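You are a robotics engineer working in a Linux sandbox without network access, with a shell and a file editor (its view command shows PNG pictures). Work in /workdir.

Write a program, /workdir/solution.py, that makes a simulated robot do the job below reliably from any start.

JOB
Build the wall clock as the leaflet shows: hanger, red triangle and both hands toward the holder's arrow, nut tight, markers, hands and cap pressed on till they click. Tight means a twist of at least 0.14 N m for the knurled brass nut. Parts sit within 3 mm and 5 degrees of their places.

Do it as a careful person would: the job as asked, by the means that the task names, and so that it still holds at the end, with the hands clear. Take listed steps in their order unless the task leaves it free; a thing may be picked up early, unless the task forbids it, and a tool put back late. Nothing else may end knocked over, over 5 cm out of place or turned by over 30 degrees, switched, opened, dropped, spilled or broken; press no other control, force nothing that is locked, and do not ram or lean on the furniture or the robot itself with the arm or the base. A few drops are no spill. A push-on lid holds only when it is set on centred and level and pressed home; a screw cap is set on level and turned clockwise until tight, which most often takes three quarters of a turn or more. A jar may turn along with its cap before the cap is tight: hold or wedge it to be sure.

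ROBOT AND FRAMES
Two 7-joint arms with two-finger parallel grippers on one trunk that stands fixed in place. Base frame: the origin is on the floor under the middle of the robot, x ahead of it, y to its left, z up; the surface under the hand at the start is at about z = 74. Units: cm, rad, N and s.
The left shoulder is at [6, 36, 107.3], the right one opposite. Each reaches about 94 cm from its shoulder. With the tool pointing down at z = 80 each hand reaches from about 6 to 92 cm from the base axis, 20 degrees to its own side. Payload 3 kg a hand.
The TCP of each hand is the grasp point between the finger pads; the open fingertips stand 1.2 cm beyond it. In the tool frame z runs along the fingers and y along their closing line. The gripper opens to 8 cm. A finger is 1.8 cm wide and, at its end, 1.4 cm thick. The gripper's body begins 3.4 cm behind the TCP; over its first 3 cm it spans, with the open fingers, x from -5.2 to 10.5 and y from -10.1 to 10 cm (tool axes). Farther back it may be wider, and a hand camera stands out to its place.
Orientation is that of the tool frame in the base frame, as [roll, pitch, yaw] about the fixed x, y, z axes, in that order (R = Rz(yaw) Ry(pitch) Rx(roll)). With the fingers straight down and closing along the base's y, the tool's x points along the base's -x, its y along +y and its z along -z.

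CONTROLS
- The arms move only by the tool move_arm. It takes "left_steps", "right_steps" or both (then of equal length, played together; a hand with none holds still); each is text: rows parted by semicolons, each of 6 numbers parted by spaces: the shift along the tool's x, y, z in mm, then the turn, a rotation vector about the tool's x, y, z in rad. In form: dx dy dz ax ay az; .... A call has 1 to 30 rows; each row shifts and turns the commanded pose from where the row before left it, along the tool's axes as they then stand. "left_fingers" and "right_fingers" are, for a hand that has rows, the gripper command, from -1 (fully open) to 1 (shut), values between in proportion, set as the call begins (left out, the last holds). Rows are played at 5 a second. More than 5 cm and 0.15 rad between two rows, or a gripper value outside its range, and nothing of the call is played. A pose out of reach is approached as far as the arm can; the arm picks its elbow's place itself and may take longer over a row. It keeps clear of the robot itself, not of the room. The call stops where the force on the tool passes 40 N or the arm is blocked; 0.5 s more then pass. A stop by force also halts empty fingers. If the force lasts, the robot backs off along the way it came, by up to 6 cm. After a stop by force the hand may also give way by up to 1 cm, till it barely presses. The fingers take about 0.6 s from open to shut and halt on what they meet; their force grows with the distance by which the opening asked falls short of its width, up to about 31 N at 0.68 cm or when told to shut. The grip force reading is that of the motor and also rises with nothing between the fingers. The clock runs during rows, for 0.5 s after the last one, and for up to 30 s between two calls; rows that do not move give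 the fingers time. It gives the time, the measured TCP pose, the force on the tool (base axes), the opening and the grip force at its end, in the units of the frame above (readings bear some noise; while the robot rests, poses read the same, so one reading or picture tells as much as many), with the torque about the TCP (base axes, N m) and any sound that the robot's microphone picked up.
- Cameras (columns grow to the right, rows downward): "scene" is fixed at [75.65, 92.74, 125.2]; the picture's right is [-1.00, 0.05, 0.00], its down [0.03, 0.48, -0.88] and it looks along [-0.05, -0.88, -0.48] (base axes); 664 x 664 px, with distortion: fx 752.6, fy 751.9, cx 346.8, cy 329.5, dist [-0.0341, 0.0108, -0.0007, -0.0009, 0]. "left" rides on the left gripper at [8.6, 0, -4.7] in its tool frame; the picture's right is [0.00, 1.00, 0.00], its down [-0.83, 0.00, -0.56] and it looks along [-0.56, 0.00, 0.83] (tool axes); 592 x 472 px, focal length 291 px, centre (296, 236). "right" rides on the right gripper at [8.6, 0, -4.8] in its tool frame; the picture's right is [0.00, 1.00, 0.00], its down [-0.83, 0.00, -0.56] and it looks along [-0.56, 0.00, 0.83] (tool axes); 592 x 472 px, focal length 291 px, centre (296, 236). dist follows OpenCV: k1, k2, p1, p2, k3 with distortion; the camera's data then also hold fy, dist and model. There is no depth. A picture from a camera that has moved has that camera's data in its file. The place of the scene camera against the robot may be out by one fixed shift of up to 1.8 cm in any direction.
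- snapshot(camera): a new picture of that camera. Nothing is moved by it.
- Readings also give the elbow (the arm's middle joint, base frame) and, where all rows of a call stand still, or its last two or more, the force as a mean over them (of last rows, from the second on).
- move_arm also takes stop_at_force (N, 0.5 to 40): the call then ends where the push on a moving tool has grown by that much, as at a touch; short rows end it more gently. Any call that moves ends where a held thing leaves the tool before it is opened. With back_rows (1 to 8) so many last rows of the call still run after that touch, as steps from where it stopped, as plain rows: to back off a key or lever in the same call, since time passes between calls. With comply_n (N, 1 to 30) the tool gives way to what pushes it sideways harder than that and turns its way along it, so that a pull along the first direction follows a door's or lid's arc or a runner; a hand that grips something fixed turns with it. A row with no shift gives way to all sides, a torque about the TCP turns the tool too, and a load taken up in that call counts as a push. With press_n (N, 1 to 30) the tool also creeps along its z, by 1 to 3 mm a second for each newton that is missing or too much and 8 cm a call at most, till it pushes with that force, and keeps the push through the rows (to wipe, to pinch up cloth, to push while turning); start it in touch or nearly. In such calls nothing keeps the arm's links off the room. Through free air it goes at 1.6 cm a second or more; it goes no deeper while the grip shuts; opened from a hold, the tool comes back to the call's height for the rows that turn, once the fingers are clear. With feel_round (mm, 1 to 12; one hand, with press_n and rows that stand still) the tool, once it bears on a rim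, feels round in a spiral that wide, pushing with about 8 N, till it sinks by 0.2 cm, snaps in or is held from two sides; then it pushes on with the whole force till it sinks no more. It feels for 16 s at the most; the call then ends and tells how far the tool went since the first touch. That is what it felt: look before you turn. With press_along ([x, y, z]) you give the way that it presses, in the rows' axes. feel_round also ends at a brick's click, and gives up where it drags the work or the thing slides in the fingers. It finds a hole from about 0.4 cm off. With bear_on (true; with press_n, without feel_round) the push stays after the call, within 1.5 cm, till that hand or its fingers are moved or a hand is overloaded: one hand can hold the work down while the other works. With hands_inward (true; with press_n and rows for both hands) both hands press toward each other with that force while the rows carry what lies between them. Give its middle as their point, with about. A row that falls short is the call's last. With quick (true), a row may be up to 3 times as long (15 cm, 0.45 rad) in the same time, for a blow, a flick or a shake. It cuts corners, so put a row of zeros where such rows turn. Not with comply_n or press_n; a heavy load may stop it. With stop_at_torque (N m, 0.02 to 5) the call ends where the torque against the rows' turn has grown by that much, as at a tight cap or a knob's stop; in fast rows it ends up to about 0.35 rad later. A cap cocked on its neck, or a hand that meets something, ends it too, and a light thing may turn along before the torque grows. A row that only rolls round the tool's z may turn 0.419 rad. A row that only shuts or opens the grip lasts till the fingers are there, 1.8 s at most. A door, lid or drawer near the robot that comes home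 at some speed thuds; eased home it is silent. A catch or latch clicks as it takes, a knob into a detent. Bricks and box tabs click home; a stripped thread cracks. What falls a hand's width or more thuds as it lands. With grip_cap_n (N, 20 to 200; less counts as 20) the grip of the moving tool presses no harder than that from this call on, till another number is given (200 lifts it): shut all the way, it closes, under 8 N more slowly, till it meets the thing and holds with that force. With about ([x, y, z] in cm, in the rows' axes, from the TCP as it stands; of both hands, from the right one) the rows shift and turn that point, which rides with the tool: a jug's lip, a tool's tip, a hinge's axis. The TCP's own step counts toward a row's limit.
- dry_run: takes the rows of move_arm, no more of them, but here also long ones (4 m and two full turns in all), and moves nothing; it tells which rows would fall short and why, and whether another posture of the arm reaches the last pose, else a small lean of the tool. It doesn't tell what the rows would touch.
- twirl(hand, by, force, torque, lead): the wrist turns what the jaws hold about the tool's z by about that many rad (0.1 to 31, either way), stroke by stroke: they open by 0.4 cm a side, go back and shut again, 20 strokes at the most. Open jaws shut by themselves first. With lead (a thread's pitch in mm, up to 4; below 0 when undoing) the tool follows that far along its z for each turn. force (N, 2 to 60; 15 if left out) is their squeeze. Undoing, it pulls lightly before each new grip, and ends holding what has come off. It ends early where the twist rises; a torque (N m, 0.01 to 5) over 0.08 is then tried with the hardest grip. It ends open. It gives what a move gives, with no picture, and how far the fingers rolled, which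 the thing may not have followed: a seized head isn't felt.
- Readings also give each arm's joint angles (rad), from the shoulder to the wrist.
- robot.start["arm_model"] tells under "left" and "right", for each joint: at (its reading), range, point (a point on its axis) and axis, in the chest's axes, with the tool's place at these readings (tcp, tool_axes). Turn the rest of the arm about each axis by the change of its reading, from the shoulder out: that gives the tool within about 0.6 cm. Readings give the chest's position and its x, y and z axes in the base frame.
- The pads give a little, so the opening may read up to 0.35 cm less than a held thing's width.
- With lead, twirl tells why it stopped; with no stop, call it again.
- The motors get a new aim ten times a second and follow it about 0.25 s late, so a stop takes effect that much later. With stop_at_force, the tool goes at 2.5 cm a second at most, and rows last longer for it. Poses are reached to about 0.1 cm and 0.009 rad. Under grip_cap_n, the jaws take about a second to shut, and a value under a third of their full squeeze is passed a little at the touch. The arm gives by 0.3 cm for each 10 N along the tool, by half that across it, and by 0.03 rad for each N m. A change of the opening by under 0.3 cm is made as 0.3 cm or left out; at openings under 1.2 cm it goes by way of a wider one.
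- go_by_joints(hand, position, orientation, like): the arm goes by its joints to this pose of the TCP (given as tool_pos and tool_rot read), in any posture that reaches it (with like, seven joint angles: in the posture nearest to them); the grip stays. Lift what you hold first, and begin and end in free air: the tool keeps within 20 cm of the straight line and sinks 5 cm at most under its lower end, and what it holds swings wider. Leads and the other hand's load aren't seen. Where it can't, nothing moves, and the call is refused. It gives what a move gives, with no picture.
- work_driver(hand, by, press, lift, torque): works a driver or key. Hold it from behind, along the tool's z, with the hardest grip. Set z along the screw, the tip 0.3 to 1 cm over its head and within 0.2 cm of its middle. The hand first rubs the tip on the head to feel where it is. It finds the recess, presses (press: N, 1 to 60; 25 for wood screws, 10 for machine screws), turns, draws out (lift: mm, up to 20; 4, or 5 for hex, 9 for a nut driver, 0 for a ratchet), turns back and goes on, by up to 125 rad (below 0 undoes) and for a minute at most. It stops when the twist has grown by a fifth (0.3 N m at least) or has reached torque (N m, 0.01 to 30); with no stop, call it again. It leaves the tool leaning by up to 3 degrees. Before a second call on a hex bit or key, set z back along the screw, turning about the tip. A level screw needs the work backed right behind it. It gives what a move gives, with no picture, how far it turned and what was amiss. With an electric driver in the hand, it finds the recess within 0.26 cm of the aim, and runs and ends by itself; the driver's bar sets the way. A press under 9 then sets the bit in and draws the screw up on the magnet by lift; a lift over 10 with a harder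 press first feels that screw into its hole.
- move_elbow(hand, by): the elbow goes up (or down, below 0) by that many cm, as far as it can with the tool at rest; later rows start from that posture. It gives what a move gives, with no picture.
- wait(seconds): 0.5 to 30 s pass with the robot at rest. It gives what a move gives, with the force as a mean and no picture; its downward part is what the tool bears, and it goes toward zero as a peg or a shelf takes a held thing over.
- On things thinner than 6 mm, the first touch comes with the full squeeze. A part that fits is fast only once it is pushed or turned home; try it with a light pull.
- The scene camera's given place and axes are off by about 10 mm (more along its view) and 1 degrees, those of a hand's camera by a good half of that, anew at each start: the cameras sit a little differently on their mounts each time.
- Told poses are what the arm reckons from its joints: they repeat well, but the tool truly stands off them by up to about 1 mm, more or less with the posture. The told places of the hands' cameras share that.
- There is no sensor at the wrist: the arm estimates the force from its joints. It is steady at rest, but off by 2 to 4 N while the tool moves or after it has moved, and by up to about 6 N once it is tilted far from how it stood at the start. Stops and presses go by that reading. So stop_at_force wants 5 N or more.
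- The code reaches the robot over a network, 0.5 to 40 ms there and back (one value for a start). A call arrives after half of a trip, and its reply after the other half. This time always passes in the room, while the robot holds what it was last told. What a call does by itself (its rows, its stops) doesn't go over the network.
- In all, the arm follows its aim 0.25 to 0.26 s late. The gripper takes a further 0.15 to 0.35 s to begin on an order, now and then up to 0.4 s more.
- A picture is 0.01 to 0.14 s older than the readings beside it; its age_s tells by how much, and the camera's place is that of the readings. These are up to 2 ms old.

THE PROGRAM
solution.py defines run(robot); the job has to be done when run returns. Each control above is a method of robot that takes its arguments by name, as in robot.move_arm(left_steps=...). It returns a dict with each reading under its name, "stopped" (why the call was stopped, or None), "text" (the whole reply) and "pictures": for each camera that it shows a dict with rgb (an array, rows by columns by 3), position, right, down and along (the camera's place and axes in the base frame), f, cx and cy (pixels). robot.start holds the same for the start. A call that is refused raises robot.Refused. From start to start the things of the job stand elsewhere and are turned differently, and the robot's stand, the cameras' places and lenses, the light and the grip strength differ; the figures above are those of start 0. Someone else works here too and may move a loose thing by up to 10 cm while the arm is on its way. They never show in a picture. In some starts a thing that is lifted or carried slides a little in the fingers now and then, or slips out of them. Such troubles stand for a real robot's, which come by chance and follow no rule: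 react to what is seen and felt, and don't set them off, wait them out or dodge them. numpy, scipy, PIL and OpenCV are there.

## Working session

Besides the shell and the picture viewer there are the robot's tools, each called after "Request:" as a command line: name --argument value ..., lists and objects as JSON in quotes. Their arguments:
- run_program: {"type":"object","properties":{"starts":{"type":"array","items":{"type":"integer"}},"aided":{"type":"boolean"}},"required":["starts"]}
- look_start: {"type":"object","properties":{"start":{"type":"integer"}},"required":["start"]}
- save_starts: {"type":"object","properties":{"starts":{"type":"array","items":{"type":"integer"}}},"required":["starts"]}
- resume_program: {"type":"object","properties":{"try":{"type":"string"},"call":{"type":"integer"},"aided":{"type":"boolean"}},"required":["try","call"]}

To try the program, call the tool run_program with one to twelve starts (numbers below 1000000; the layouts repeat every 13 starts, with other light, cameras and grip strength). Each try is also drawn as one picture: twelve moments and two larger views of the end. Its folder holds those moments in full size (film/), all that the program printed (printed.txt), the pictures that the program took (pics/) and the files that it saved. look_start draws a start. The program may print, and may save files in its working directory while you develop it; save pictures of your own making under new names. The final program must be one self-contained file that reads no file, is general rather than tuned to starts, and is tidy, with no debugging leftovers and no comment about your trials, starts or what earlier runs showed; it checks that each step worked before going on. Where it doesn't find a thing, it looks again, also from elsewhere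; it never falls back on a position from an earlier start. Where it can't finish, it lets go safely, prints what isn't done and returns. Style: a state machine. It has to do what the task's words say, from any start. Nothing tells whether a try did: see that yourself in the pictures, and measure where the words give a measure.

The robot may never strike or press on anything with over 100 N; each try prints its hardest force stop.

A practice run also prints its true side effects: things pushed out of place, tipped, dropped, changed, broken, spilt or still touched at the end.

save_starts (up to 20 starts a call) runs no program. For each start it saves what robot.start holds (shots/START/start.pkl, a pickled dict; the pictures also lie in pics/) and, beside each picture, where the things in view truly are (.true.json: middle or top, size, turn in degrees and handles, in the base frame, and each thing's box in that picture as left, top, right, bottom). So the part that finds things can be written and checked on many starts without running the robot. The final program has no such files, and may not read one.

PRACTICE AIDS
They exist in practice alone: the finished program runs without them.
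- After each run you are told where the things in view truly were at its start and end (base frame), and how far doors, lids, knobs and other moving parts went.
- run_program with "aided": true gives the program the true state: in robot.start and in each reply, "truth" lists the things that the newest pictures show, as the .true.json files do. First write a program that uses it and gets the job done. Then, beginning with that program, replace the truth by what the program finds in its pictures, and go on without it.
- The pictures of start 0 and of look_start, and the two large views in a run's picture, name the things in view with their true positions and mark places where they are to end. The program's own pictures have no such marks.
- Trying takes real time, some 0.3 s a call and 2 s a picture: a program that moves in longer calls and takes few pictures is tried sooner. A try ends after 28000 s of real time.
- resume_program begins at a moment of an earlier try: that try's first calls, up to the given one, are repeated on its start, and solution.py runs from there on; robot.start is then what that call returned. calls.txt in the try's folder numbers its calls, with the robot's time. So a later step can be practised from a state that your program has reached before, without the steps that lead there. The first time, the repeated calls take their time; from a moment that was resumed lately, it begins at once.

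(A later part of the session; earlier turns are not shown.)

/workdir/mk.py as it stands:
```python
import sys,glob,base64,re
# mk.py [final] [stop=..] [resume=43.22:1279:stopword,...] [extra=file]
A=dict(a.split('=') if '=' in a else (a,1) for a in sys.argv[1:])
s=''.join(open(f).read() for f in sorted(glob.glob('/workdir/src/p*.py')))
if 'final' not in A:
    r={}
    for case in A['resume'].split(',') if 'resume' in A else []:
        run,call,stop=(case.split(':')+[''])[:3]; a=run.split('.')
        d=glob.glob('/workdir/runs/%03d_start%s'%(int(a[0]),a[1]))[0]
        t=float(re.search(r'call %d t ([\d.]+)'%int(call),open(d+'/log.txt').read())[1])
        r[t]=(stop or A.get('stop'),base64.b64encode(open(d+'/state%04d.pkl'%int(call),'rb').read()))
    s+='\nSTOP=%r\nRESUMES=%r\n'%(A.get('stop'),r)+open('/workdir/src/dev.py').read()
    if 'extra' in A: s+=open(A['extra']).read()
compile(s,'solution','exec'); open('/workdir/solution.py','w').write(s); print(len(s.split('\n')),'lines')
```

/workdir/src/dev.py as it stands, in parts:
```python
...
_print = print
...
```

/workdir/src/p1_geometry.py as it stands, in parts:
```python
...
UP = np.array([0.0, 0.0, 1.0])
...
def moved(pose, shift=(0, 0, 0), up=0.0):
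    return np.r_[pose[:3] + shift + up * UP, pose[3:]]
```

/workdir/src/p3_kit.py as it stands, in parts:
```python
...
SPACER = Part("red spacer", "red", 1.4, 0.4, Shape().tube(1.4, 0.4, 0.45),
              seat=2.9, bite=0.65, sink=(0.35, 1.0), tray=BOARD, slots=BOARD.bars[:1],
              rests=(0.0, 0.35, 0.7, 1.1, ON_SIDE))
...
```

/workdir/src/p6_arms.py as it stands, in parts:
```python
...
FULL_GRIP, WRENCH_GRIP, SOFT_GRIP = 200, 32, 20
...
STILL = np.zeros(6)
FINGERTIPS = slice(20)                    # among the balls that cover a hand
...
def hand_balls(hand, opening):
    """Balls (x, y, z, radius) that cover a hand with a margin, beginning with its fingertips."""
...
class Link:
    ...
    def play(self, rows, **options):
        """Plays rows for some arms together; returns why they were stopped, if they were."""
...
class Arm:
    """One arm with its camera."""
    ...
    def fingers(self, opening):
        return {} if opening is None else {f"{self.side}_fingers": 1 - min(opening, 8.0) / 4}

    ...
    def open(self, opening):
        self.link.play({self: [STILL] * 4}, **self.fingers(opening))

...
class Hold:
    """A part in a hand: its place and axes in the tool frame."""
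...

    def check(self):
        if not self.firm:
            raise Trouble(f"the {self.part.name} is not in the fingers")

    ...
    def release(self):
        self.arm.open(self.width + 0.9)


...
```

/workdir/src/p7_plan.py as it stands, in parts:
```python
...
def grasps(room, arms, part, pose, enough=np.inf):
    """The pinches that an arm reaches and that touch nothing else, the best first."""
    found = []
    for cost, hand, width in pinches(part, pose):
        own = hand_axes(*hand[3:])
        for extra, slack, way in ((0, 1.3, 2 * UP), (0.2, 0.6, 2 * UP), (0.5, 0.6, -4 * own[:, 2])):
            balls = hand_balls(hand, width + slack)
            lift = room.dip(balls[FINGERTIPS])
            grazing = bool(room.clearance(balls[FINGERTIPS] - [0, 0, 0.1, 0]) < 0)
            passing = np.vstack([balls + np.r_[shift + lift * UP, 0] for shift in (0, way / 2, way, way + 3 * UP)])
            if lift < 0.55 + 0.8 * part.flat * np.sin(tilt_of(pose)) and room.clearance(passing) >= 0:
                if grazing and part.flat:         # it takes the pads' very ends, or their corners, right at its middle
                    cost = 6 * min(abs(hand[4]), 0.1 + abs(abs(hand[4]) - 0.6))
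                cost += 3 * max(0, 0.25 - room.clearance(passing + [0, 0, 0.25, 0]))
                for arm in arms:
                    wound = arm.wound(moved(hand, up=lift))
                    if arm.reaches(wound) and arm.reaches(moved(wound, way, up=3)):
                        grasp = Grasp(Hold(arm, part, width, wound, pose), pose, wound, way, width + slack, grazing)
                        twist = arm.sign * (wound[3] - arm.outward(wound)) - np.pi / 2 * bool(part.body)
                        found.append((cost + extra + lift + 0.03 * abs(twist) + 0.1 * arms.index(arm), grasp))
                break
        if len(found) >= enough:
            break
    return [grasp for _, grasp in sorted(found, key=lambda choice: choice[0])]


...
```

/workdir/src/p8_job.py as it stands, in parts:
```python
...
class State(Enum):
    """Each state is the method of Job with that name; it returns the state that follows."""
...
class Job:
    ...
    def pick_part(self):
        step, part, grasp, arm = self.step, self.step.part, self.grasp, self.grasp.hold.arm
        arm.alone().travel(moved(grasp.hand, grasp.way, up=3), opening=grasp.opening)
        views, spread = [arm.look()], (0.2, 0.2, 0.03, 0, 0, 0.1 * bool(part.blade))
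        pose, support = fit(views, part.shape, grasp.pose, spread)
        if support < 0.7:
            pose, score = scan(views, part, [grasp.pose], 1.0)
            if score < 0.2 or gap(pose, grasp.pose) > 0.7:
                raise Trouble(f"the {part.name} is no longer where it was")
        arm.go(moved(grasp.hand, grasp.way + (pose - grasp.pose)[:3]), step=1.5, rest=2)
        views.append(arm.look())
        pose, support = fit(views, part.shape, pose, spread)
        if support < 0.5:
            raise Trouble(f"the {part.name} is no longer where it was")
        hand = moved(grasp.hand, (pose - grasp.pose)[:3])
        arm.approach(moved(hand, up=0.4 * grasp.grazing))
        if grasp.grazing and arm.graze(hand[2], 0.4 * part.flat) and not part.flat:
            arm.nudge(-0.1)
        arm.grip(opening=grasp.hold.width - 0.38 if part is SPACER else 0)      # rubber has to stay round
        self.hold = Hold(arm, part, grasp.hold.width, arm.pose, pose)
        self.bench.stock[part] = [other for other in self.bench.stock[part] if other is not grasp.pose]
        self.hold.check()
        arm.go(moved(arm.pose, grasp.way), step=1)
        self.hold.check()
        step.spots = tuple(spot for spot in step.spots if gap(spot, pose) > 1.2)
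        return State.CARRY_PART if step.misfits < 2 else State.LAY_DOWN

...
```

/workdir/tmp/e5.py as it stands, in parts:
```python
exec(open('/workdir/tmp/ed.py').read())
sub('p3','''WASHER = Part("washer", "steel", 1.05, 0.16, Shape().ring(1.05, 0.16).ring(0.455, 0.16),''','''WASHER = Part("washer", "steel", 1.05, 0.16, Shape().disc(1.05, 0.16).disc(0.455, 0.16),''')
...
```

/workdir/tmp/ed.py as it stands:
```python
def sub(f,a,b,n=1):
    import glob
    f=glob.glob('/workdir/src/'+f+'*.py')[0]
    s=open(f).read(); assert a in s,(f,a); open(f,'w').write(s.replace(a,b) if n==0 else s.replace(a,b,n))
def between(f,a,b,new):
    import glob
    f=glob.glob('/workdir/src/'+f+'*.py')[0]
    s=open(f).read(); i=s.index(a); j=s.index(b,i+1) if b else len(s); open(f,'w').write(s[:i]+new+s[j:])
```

Request:
resume_program --try "062_start37" --call 84

```text
start 37: the program ran to its end; ended at 227 s after 36 calls; force stops 0; side effects: none; picture: runs/063_start37/film.png
truly, at the start (base frame, cm): clock movement middle [87.1, 37.5, 77.4], turned -15.0 degrees; red rubber spacer middle [81.3, -6.3, 75.8], turned -78.0 degrees; blue resin dial middle [65.7, 46.4, 80.5], turned -111.0 degrees; steel washer middle [82.6, -12.2, 75.7], turned -78.0 degrees; knurled brass nut middle [83.8, -18.0, 75.2], turned -78.0 degrees; large gold marker middle [62.6, -2.0, 75.6], turned -100.0 degrees; large gold marker middle [61.8, -6.1, 75.6], turned -100.0 degrees; large gold marker middle [66.9, -2.7, 75.6], turned -100.0 degrees; large gold marker middle [66.2, -6.9, 75.6], turned -100.0 degrees; small white marker middle [61.1, -10.3, 75.6], turned -100.0 degrees; small white marker middle [60.4, -14.4, 75.6], turned -100.0 degrees; small white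 marker middle [59.6, -18.5, 75.6], turned -100.0 degrees; small white marker middle [58.9, -22.7, 75.6], turned -100.0 degrees; small white marker middle [65.4, -11.0, 75.6], turned -100.0 degrees; small white marker middle [64.7, -15.2, 75.6], turned -100.0 degrees; small white marker middle [64.0, -19.3, 75.6], turned -100.0 degrees
truly, at the end (base frame, cm): clock movement middle [74.2, 15.1, 78.3], turned -89.0 degrees; red rubber spacer middle [81.6, -6.2, 75.8], turned -85.0 degrees; blue resin dial middle [65.7, 46.4, 80.5], turned -111.0 degrees; steel washer middle [82.6, -12.2, 75.7], turned -78.0 degrees; knurled brass nut middle [83.8, -18.0, 75.2], turned -78.0 degrees; large gold marker middle [62.6, -2.0, 75.6], turned -100.0 degrees; large gold marker middle [61.8, -6.1, 75.6], turned -100.0 degrees; large gold marker middle [66.9, -2.7, 75.6], turned -100.0 degrees; large gold marker middle [66.2, -6.9, 75.6], turned -100.0 degrees; small white marker middle [61.1, -10.3, 75.6], turned -100.0 degrees; small white marker middle [60.4, -14.4, 75.6], turned -100.0 degrees; small white marker middle [59.6, -18.5, 75.6], turned -100.0 degrees; small white marker middle [58.9, -22.7, 75.6], turned -100.0 degrees; small white marker middle [65.4, -11.0, 75.6], turned -100.0 degrees; small white marker middle [64.7, -15.2, 75.6], turned -100.0 degrees; small white marker middle [64.0, -19.3, 75.6], turned -100.0 degrees
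cap20 2.51 3.1 
cap200 2.43 5.9 
two20 2.17 23.1 stopped in row 4 (ri
   again 2.17 21.8 
two200 2.17 22.5 stopped in row 3 (ri
   again 2.17 22.4 
cap20 2.17 23.0 stopped in row 3 (ri
   again 2.17 22.7 
cap200 2.17 21.8 stopped in row 2 (ri
   again 2.47 3.9 
two20 2.51 3.7 
two200 2.51 3.4 
not done: red spacer, dial, washer, nut, running the nut down, aligning the dial, tightening the nut, gold marker, gold marker, gold marker, gold mark
```

Request:
resume_program --try "062_start43" --call 84

```text
start 43: the program ran to its end; ended at 224 s after 33 calls; force stops 0; side effects: none; picture: runs/064_start43/film.png
truly, at the start (base frame, cm): clock movement middle [84.4, 42.8, 77.4], turned -38.0 degrees; red rubber spacer middle [80.0, -9.6, 75.8], turned -80.0 degrees; blue resin dial middle [64.9, 35.5, 80.5], turned -94.0 degrees; steel washer middle [81.1, -15.5, 75.7], turned -80.0 degrees; knurled brass nut middle [82.2, -21.4, 75.2], turned -80.0 degrees; large gold marker middle [59.4, -5.5, 75.6], turned -86.0 degrees; large gold marker middle [59.6, -9.7, 75.6], turned -86.0 degrees; large gold marker middle [63.8, -5.3, 75.6], turned -86.0 degrees; large gold marker middle [64.0, -9.5, 75.6], turned -86.0 degrees; small white marker middle [59.9, -13.9, 75.6], turned -86.0 degrees; small white marker middle [60.1, -18.1, 75.6], turned -86.0 degrees; small white marker middle [60.4, -22.3, 75.6], turned -86.0 degrees; small white marker middle [60.7, -26.5, 75.6], turned -86.0 degrees; small white marker middle [64.3, -13.7, 75.6], turned -86.0 degrees; small white marker middle [64.5, -17.8, 75.6], turned -86.0 degrees; small white marker middle [64.8, -22.0, 75.6], turned -86.0 degrees
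truly, at the end (base frame, cm): clock movement middle [74.2, 15.0, 78.3], turned -89.0 degrees; red rubber spacer middle [80.1, -9.6, 75.8], turned -87.0 degrees; blue resin dial middle [64.9, 35.5, 80.5], turned -94.0 degrees; steel washer middle [81.1, -15.5, 75.7], turned -80.0 degrees; knurled brass nut middle [82.2, -21.4, 75.2], turned -80.0 degrees; large gold marker middle [59.4, -5.5, 75.6], turned -86.0 degrees; large gold marker middle [59.6, -9.7, 75.6], turned -86.0 degrees; large gold marker middle [63.8, -5.3, 75.6], turned -86.0 degrees; large gold marker middle [64.0, -9.5, 75.6], turned -86.0 degrees; small white marker middle [59.9, -13.9, 75.6], turned -86.0 degrees; small white marker middle [60.1, -18.1, 75.6], turned -86.0 degrees; small white marker middle [60.4, -22.3, 75.6], turned -86.0 degrees; small white marker middle [60.7, -26.5, 75.6], turned -86.0 degrees; small white marker middle [64.3, -13.7, 75.6], turned -86.0 degrees; small white marker middle [64.5, -17.8, 75.6], turned -86.0 degrees; small white marker middle [64.8, -22.0, 75.6], turned -86.0 degrees
cap20 2.48 7.7 
cap200 2.5 6.2 
two20 2.44 8.2 
two200 2.48 7.1 
cap20 2.5 5.6 
cap200 2.43 5.7 
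two20 2.44 5.5 
two200 2.08 29.4 stopped in row 2 (ri
   again 2.49 3.3 
not done: red spacer, dial, washer, nut, running the nut down, aligning the dial, tightening the nut, gold marker, gold marker, gold marker, gold mark
```

```bash
cd /workdir && cat > tmp/sp.py <<'E'
SPACER.bite = 0.95
def HOOK(job, name):
    if name == 'carry_part' or name == 'recover':
        return State.DONE
_grip = Arm.grip
def grip(self, force=FULL_GRIP, opening=0.0):
    for cap, op in ((200, 2.42), (200, 2.55), (20, 2.55), (200, 2.3)):
        out = []
        for k in range(10):
            self.link.play({self: [STILL] * 8}, grip_cap_n=cap, **self.fingers(op))
            r = self.link.reply; out.append('%.2f/%.0f%s' % (r[self.side + '_opening'], r[self.side + '_grasp_force'], '!' * bool(r['stopped'])))
            self.open(4.1)
        _print(cap, op, *out)
    _grip(self, force, opening)
Arm.grip = grip
E
python mk.py "resume=62.37:84,62.42:84,62.43:84" extra=tmp/sp.py
```

```text
2436 lines
```

Request:
resume_program --try "062_start37" --call 84

```text
start 37: the program ran to its end; ended at 349 s after 90 calls; force stops 0; side effects: none; picture: runs/065_start37/film.png
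truly, at the start (base frame, cm): clock movement middle [87.1, 37.5, 77.4], turned -15.0 degrees; red rubber spacer middle [81.3, -6.3, 75.8], turned -78.0 degrees; blue resin dial middle [65.7, 46.4, 80.5], turned -111.0 degrees; steel washer middle [82.6, -12.2, 75.7], turned -78.0 degrees; knurled brass nut middle [83.8, -18.0, 75.2], turned -78.0 degrees; large gold marker middle [62.6, -2.0, 75.6], turned -100.0 degrees; large gold marker middle [61.8, -6.1, 75.6], turned -100.0 degrees; large gold marker middle [66.9, -2.7, 75.6], turned -100.0 degrees; large gold marker middle [66.2, -6.9, 75.6], turned -100.0 degrees; small white marker middle [61.1, -10.3, 75.6], turned -100.0 degrees; small white marker middle [60.4, -14.4, 75.6], turned -100.0 degrees; small white marker middle [59.6, -18.5, 75.6], turned -100.0 degrees; small white marker middle [58.9, -22.7, 75.6], turned -100.0 degrees; small white marker middle [65.4, -11.0, 75.6], turned -100.0 degrees; small white marker middle [64.7, -15.2, 75.6], turned -100.0 degrees; small white marker middle [64.0, -19.3, 75.6], turned -100.0 degrees
truly, at the end (base frame, cm): clock movement middle [74.2, 15.1, 78.3], turned -89.0 degrees; red rubber spacer middle [80.1, -7.0, 75.8], turned -113.0 degrees; blue resin dial middle [65.7, 46.4, 80.5], turned -111.0 degrees; steel washer middle [82.6, -12.2, 75.7], turned -78.0 degrees; knurled brass nut middle [83.8, -18.0, 75.2], turned -78.0 degrees; large gold marker middle [62.6, -2.0, 75.6], turned -100.0 degrees; large gold marker middle [61.8, -6.1, 75.6], turned -100.0 degrees; large gold marker middle [66.9, -2.7, 75.6], turned -100.0 degrees; large gold marker middle [66.2, -6.9, 75.6], turned -100.0 degrees; small white marker middle [61.1, -10.3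, 75.6], turned -100.0 degrees; small white marker middle [60.4, -14.4, 75.6], turned -100.0 degrees; small white marker middle [59.6, -18.5, 75.6], turned -100.0 degrees; small white marker middle [58.9, -22.7, 75.6], turned -100.0 degrees; small white marker middle [65.4, -11.0, 75.6], turned -100.0 degrees; small white marker middle [64.7, -15.2, 75.6], turned -100.0 degrees; small white marker middle [64.0, -19.3, 75.6], turned -100.0 degrees
200 2.42 2.43/5 2.17/23! 2.47/5 2.51/4 2.47/5 2.47/5 2.51/4 2.47/5 2.47/5 2.47/6
200 2.55 2.47/4 2.58/3 2.47/5 2.51/5 2.58/2 2.47/4 2.47/5 2.51/5 2.58/2 2.58/2
20 2.55 2.58/2 2.47/5 2.47/5 2.47/4 2.47/4 2.55/1 2.58/0 2.58/0 2.51/0 2.51/0
200 2.3 2.32/0 2.32/0 2.32/0 2.32/0 2.32/0 2.32/0 2.32/0 2.32/0 2.32/0 2.32/0
red spacer: the red spacer is not in the fingers
not done: red spacer, dial, washer, nut, running the nut down, aligning the dial, tightening the nut, gold marker, gold marker, gold marker, gold mark
```

Request:
resume_program --try "062_start42" --call 84

```text
start 42: the program ran to its end; ended at 342 s after 91 calls; force stops 0; side effects: none; picture: runs/066_start42/film.png
truly, at the start (base frame, cm): clock movement middle [81.7, 41.7, 77.4], turned -7.0 degrees; red rubber spacer middle [84.6, -0.6, 75.8], turned -93.0 degrees; blue resin dial middle [61.0, 40.0, 80.5], turned -135.0 degrees; steel washer middle [84.2, -6.6, 75.7], turned -93.0 degrees; knurled brass nut middle [83.9, -12.6, 75.2], turned -93.0 degrees; large gold marker middle [65.1, -1.4, 75.6], turned -102.0 degrees; large gold marker middle [64.2, -5.5, 75.6], turned -102.0 degrees; large gold marker middle [69.4, -2.3, 75.6], turned -102.0 degrees; large gold marker middle [68.5, -6.4, 75.6], turned -102.0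 degrees; small white marker middle [63.4, -9.6, 75.6], turned -102.0 degrees; small white marker middle [62.5, -13.7, 75.6], turned -102.0 degrees; small white marker middle [61.6, -17.8, 75.6], turned -102.0 degrees; small white marker middle [60.8, -21.9, 75.6], turned -102.0 degrees; small white marker middle [67.7, -10.5, 75.6], turned -102.0 degrees; small white marker middle [66.8, -14.6, 75.6], turned -102.0 degrees; small white marker middle [65.9, -18.7, 75.6], turned -102.0 degrees
truly, at the end (base frame, cm): clock movement middle [74.2, 15.1, 78.3], turned -90.0 degrees; red rubber spacer middle [84.2, -0.8, 75.8], turned -86.0 degrees; blue resin dial middle [61.0, 40.0, 80.5], turned -135.0 degrees; steel washer middle [84.3, -6.6, 75.7], turned -93.0 degrees; knurled brass nut middle [83.9, -12.6, 75.2], turned -93.0 degrees; large gold marker middle [65.1, -1.4, 75.6], turned -102.0 degrees; large gold marker middle [64.2, -5.5, 75.6], turned -102.0 degrees; large gold marker middle [69.4, -2.3, 75.6], turned -102.0 degrees; large gold marker middle [68.5, -6.4, 75.6], turned -102.0 degrees; small white marker middle [63.4, -9.6, 75.6], turned -102.0 degrees; small white marker middle [62.5, -13.7, 75.6], turned -102.0 degrees; small white marker middle [61.6, -17.8, 75.6], turned -102.0 degrees; small white marker middle [60.8, -21.9, 75.6], turned -102.0 degrees; small white marker middle [67.7, -10.5, 75.6], turned -102.0 degrees; small white marker middle [66.8, -14.6, 75.6], turned -102.0 degrees; small white marker middle [65.9, -18.7, 75.6], turned -102.0 degrees
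200 2.42 2.47/4 2.18/21! 2.50/4 2.50/3 2.50/3 2.52/3 2.52/3 2.52/3 2.52/3 2.52/3
200 2.55 2.54/1 2.59/1 2.59/0 2.59/0 2.59/0 2.59/0 2.59/0 2.59/0 2.59/0 2.59/0
20 2.55 2.69/0 2.69/0 2.69/0 2.69/0 2.69/0 2.59/1 2.69/0 2.59/1 2.69/0 2.69/0
200 2.3 2.47/5 2.45/6 2.45/6 2.42/6 2.47/4 2.45/5 2.45/5 2.42/6 2.47/5 2.45/5
red spacer: the red spacer is not in the fingers
not done: red spacer, dial, washer, nut, running the nut down, aligning the dial, tightening the nut, gold marker, gold marker, gold marker, gold mark
```

```bash
cd /workdir && cat > tmp/e.py <<'E'
exec(open('tmp/ed.py').read())
sub('p3','seat=2.9, bite=0.65, sink=(0.35, 1.0)','seat=2.9, bite=0.9, sink=(0.6, 1.25)')
sub('p7','''            passing = np.vstack([balls + np.r_[shift + lift * UP, 0] for shift in (0, way / 2, way, way + 3 * UP)])
''','''            passing = np.vstack([balls + np.r_[shift + lift * UP, 0] for shift in (0, way / 2, way, way + 3 * UP)]
                                + [hand_balls(moved(hand, up=lift + 0.05), width)[FINGERTIPS]])
''')
sub('p8','''        arm.grip(opening=grasp.hold.width - 0.38 if part is SPACER else 0)      # rubber has to stay round
        self.hold = Hold(arm, part, grasp.hold.width, arm.pose, pose)
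''','''        self.hold = Hold(arm, part, grasp.hold.width, arm.pose, pose)
        self.hold.shut()
''')
sub('p6','''    def check(self):
        if not self.firm:''','''    def shut(self):
        """Shuts the fingers.  Rubber has to stay round: it is held lightly, and taken anew if it is squashed."""
        if self.part is not SPACER:
            return self.arm.grip()
        for squeeze in (0.4, 0.4, 0.45, 0.5):
            self.arm.grip(opening=self.width - squeeze)
            if self.firm:
                return
            self.release()

    def check(self):
        if not self.firm:''')
E
python tmp/e.py; sed -n '285,300p' runs/062_start41/log.txt | grep -v err | cut -c1-170; sed -n '236,250p;280,289p' runs/062_start37/log.txt | grep -v "err\|SCAN" | cut -c1-170
```

```text
   LOOK v062 left [ 77.65  24.94   2.77 245.58  31.28   0.09]
   FIT sight_dial [62] [ 73.15  15.19   4.4   -0.07   0.03 -18.21] d [-0.05  0.    0.1  -0.07  0.03 -0.02] 0.97 T dial [73.1, 15.1, 77.8] -108.0 0
   LOOK v063 right [68.36  4.62  2.78 65.49 31.57  0.09]
   FIT sight_dial [63] [ 73.2   15.18   4.45   0.41  -0.15 -18.2 ] d [ 0.03  0.04  0.15  0.41 -0.15 -0.01] 1.00 T dial [73.1, 15.1, 77.8] -108.0 0
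   #164 l 4 [78.03 24.38  2.81] F [-2.2 -1.2  0.2] tz 0.28 op 8.0 0.2
   #164 r 4 [67.67  5.23  2.79] F [-0.8  0.8 -0.5] tz 0.07 op 1.27 0.0
   #165 l 8 [77.59 23.47  3.22] F [-1.1  0.6 -2.4] tz 0.01 op 8.0 0.1 stop_at_force=14
   #165 r 8 [68.2   6.05  2.95] F [-2.1 -1.6 -2.8] tz 0.08 op 1.27 0.1 stop_at_force=14
   #166 l 7 [76.54 23.98  3.24] F [ 0.9  2.4 -1.1] tz 0.15 op 8.0 0.0 stop_at_force=14
   #166 r 7 [69.31  5.59  3.23] F [-2.7 -2.3 -1.4] tz -0.01 op 1.28 0.1 stop_at_force=14
   #167 l 9 [76.54 23.88  2.94] F [-1.1 -1.   0.5] tz 0.16 op 8.0 0.0 stop_at_force=14 STOP stopped in row 3 (right hand): the force on the tool changed by as much as was
   #167 r 9 [69.34  5.58  2.81] F [-0.5  0.7 -0.3] tz -0.05 op 1.28 0.1 stop_at_force=14 STOP stopped in row 3 (right hand): the force on the tool changed by as much as w
PRINT dial: the hands were stopped: stopped in row 3 (right hand): the force on the tool changed by as much as was asked; the commanded pose now lies on the row's line, a
STATE recover dial call 167 t 297.1
   #168 l 7 [77.25 25.63  9.85] F [-2.6 -1.4 -0.6] tz 0.21 op 8.0 0.1
   #169 r 7 [68.61  3.9   9.76] F [-1.7  1.  -0.7] tz -0.15 op 1.27 0.1
   MEAS [46, 47] [75.37  8.91  0.83 -0.82  9.12  7.5 ] d [ -0.28  -0.27  -1.32   7.41 -53.37   0.  ] 0.86 T spacer [75.4, 8.9, 75.1] -77.0 0
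   #144 dry_run every row is in reach
   GRASP left [75.42  8.92  2.54 60.   36.1  -0.  ] lean after 0.63 w 2.8 4.1 [0. 0. 2.] cpu 1.0
STATE pick_part red spacer call 144 t 267.4
   #145 l 11 [75.47  8.87  7.46] F [ 1.2 -2.8 -0.1] tz 0.2 op 4.1 0.1 left=-0.02
   LOOK v048 left [75.47  8.87  7.5  59.82 36.1   0.09]
   FIT pick_part [48] [75.42  8.9   0.91  0.    0.    0.  ] d [ 0.   -0.02  0.01  0.    0.    0.  ] 0.90 T spacer [75.4, 8.9, 75.1] -77.0 0
   #147 l 4 [75.4   8.92  4.51] F [ 1.1 -1.3 -0.6] tz 0.11 op 4.1 0.0
   LOOK v049 left [75.4   8.92  4.55 59.82 36.1   0.09]
   FIT pick_part [48, 49] [75.42  8.91  0.93  0.    0.    0.  ] d [-0.    0.01  0.02  0.    0.    0.  ] 0.89 T spacer [75.4, 8.9, 75.1] -77.0 0
   #149 l 5 [75.42  8.8   3.69] F [-0.2 -1.7 -4. ] tz 0.03 op 4.1 0.6 stop_at_force=12 STOP stopped in row 5 (left hand): the force on the tool changed by as much as was 
PRINT red spacer: the left arm was stopped: stopped in row 5 (left hand): the force on the tool changed by as much as was asked; the commanded pose now lies on the row's 
   FIT pick_part [54] [75.41  8.9   0.91  0.    0.    0.  ] d [-0.02 -0.02  0.01  0.    0.    0.  ] 0.87 T spacer [75.4, 8.9, 75.1] -77.0 0
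   #165 l 4 [75.37  8.9   4.45] F [ 0.4 -1.9 -0.5] tz 0.12 op 4.1 0.1
   LOOK v055 left [75.37  8.9   4.49 59.82 36.21  0.09]
   FIT pick_part [54, 55] [75.42  8.91  0.93  0.    0.    0.  ] d [0.01 0.01 0.02 0.   0.   0.  ] 0.89 T spacer [75.4, 8.9, 75.1] -77.0 0
   #167 l 5 [75.37  8.83  2.99] F [-1.8 -3.4 -0.9] tz -0.07 op 4.07 0.1 stop_at_force=12
   #168 l 9 [75.37  8.83  2.68] F [-0.4 -3.3 -2.1] tz -0.03 op 4.1 0.4 stop_at_force=5 STOP stopped in row 5 (left hand): the force on the tool changed by as much as was 
   #169 l 8 [75.39  8.83  2.78] F [ 2.  -5.   2.9] tz 0.05 op 2.43 0.5 grip_cap_n=200 left=0.4 HEARD thud
PRINT red spacer: the red spacer is not in the fingers
```

```bash
cd /workdir && python mk.py
```

```text
2432 lines
```

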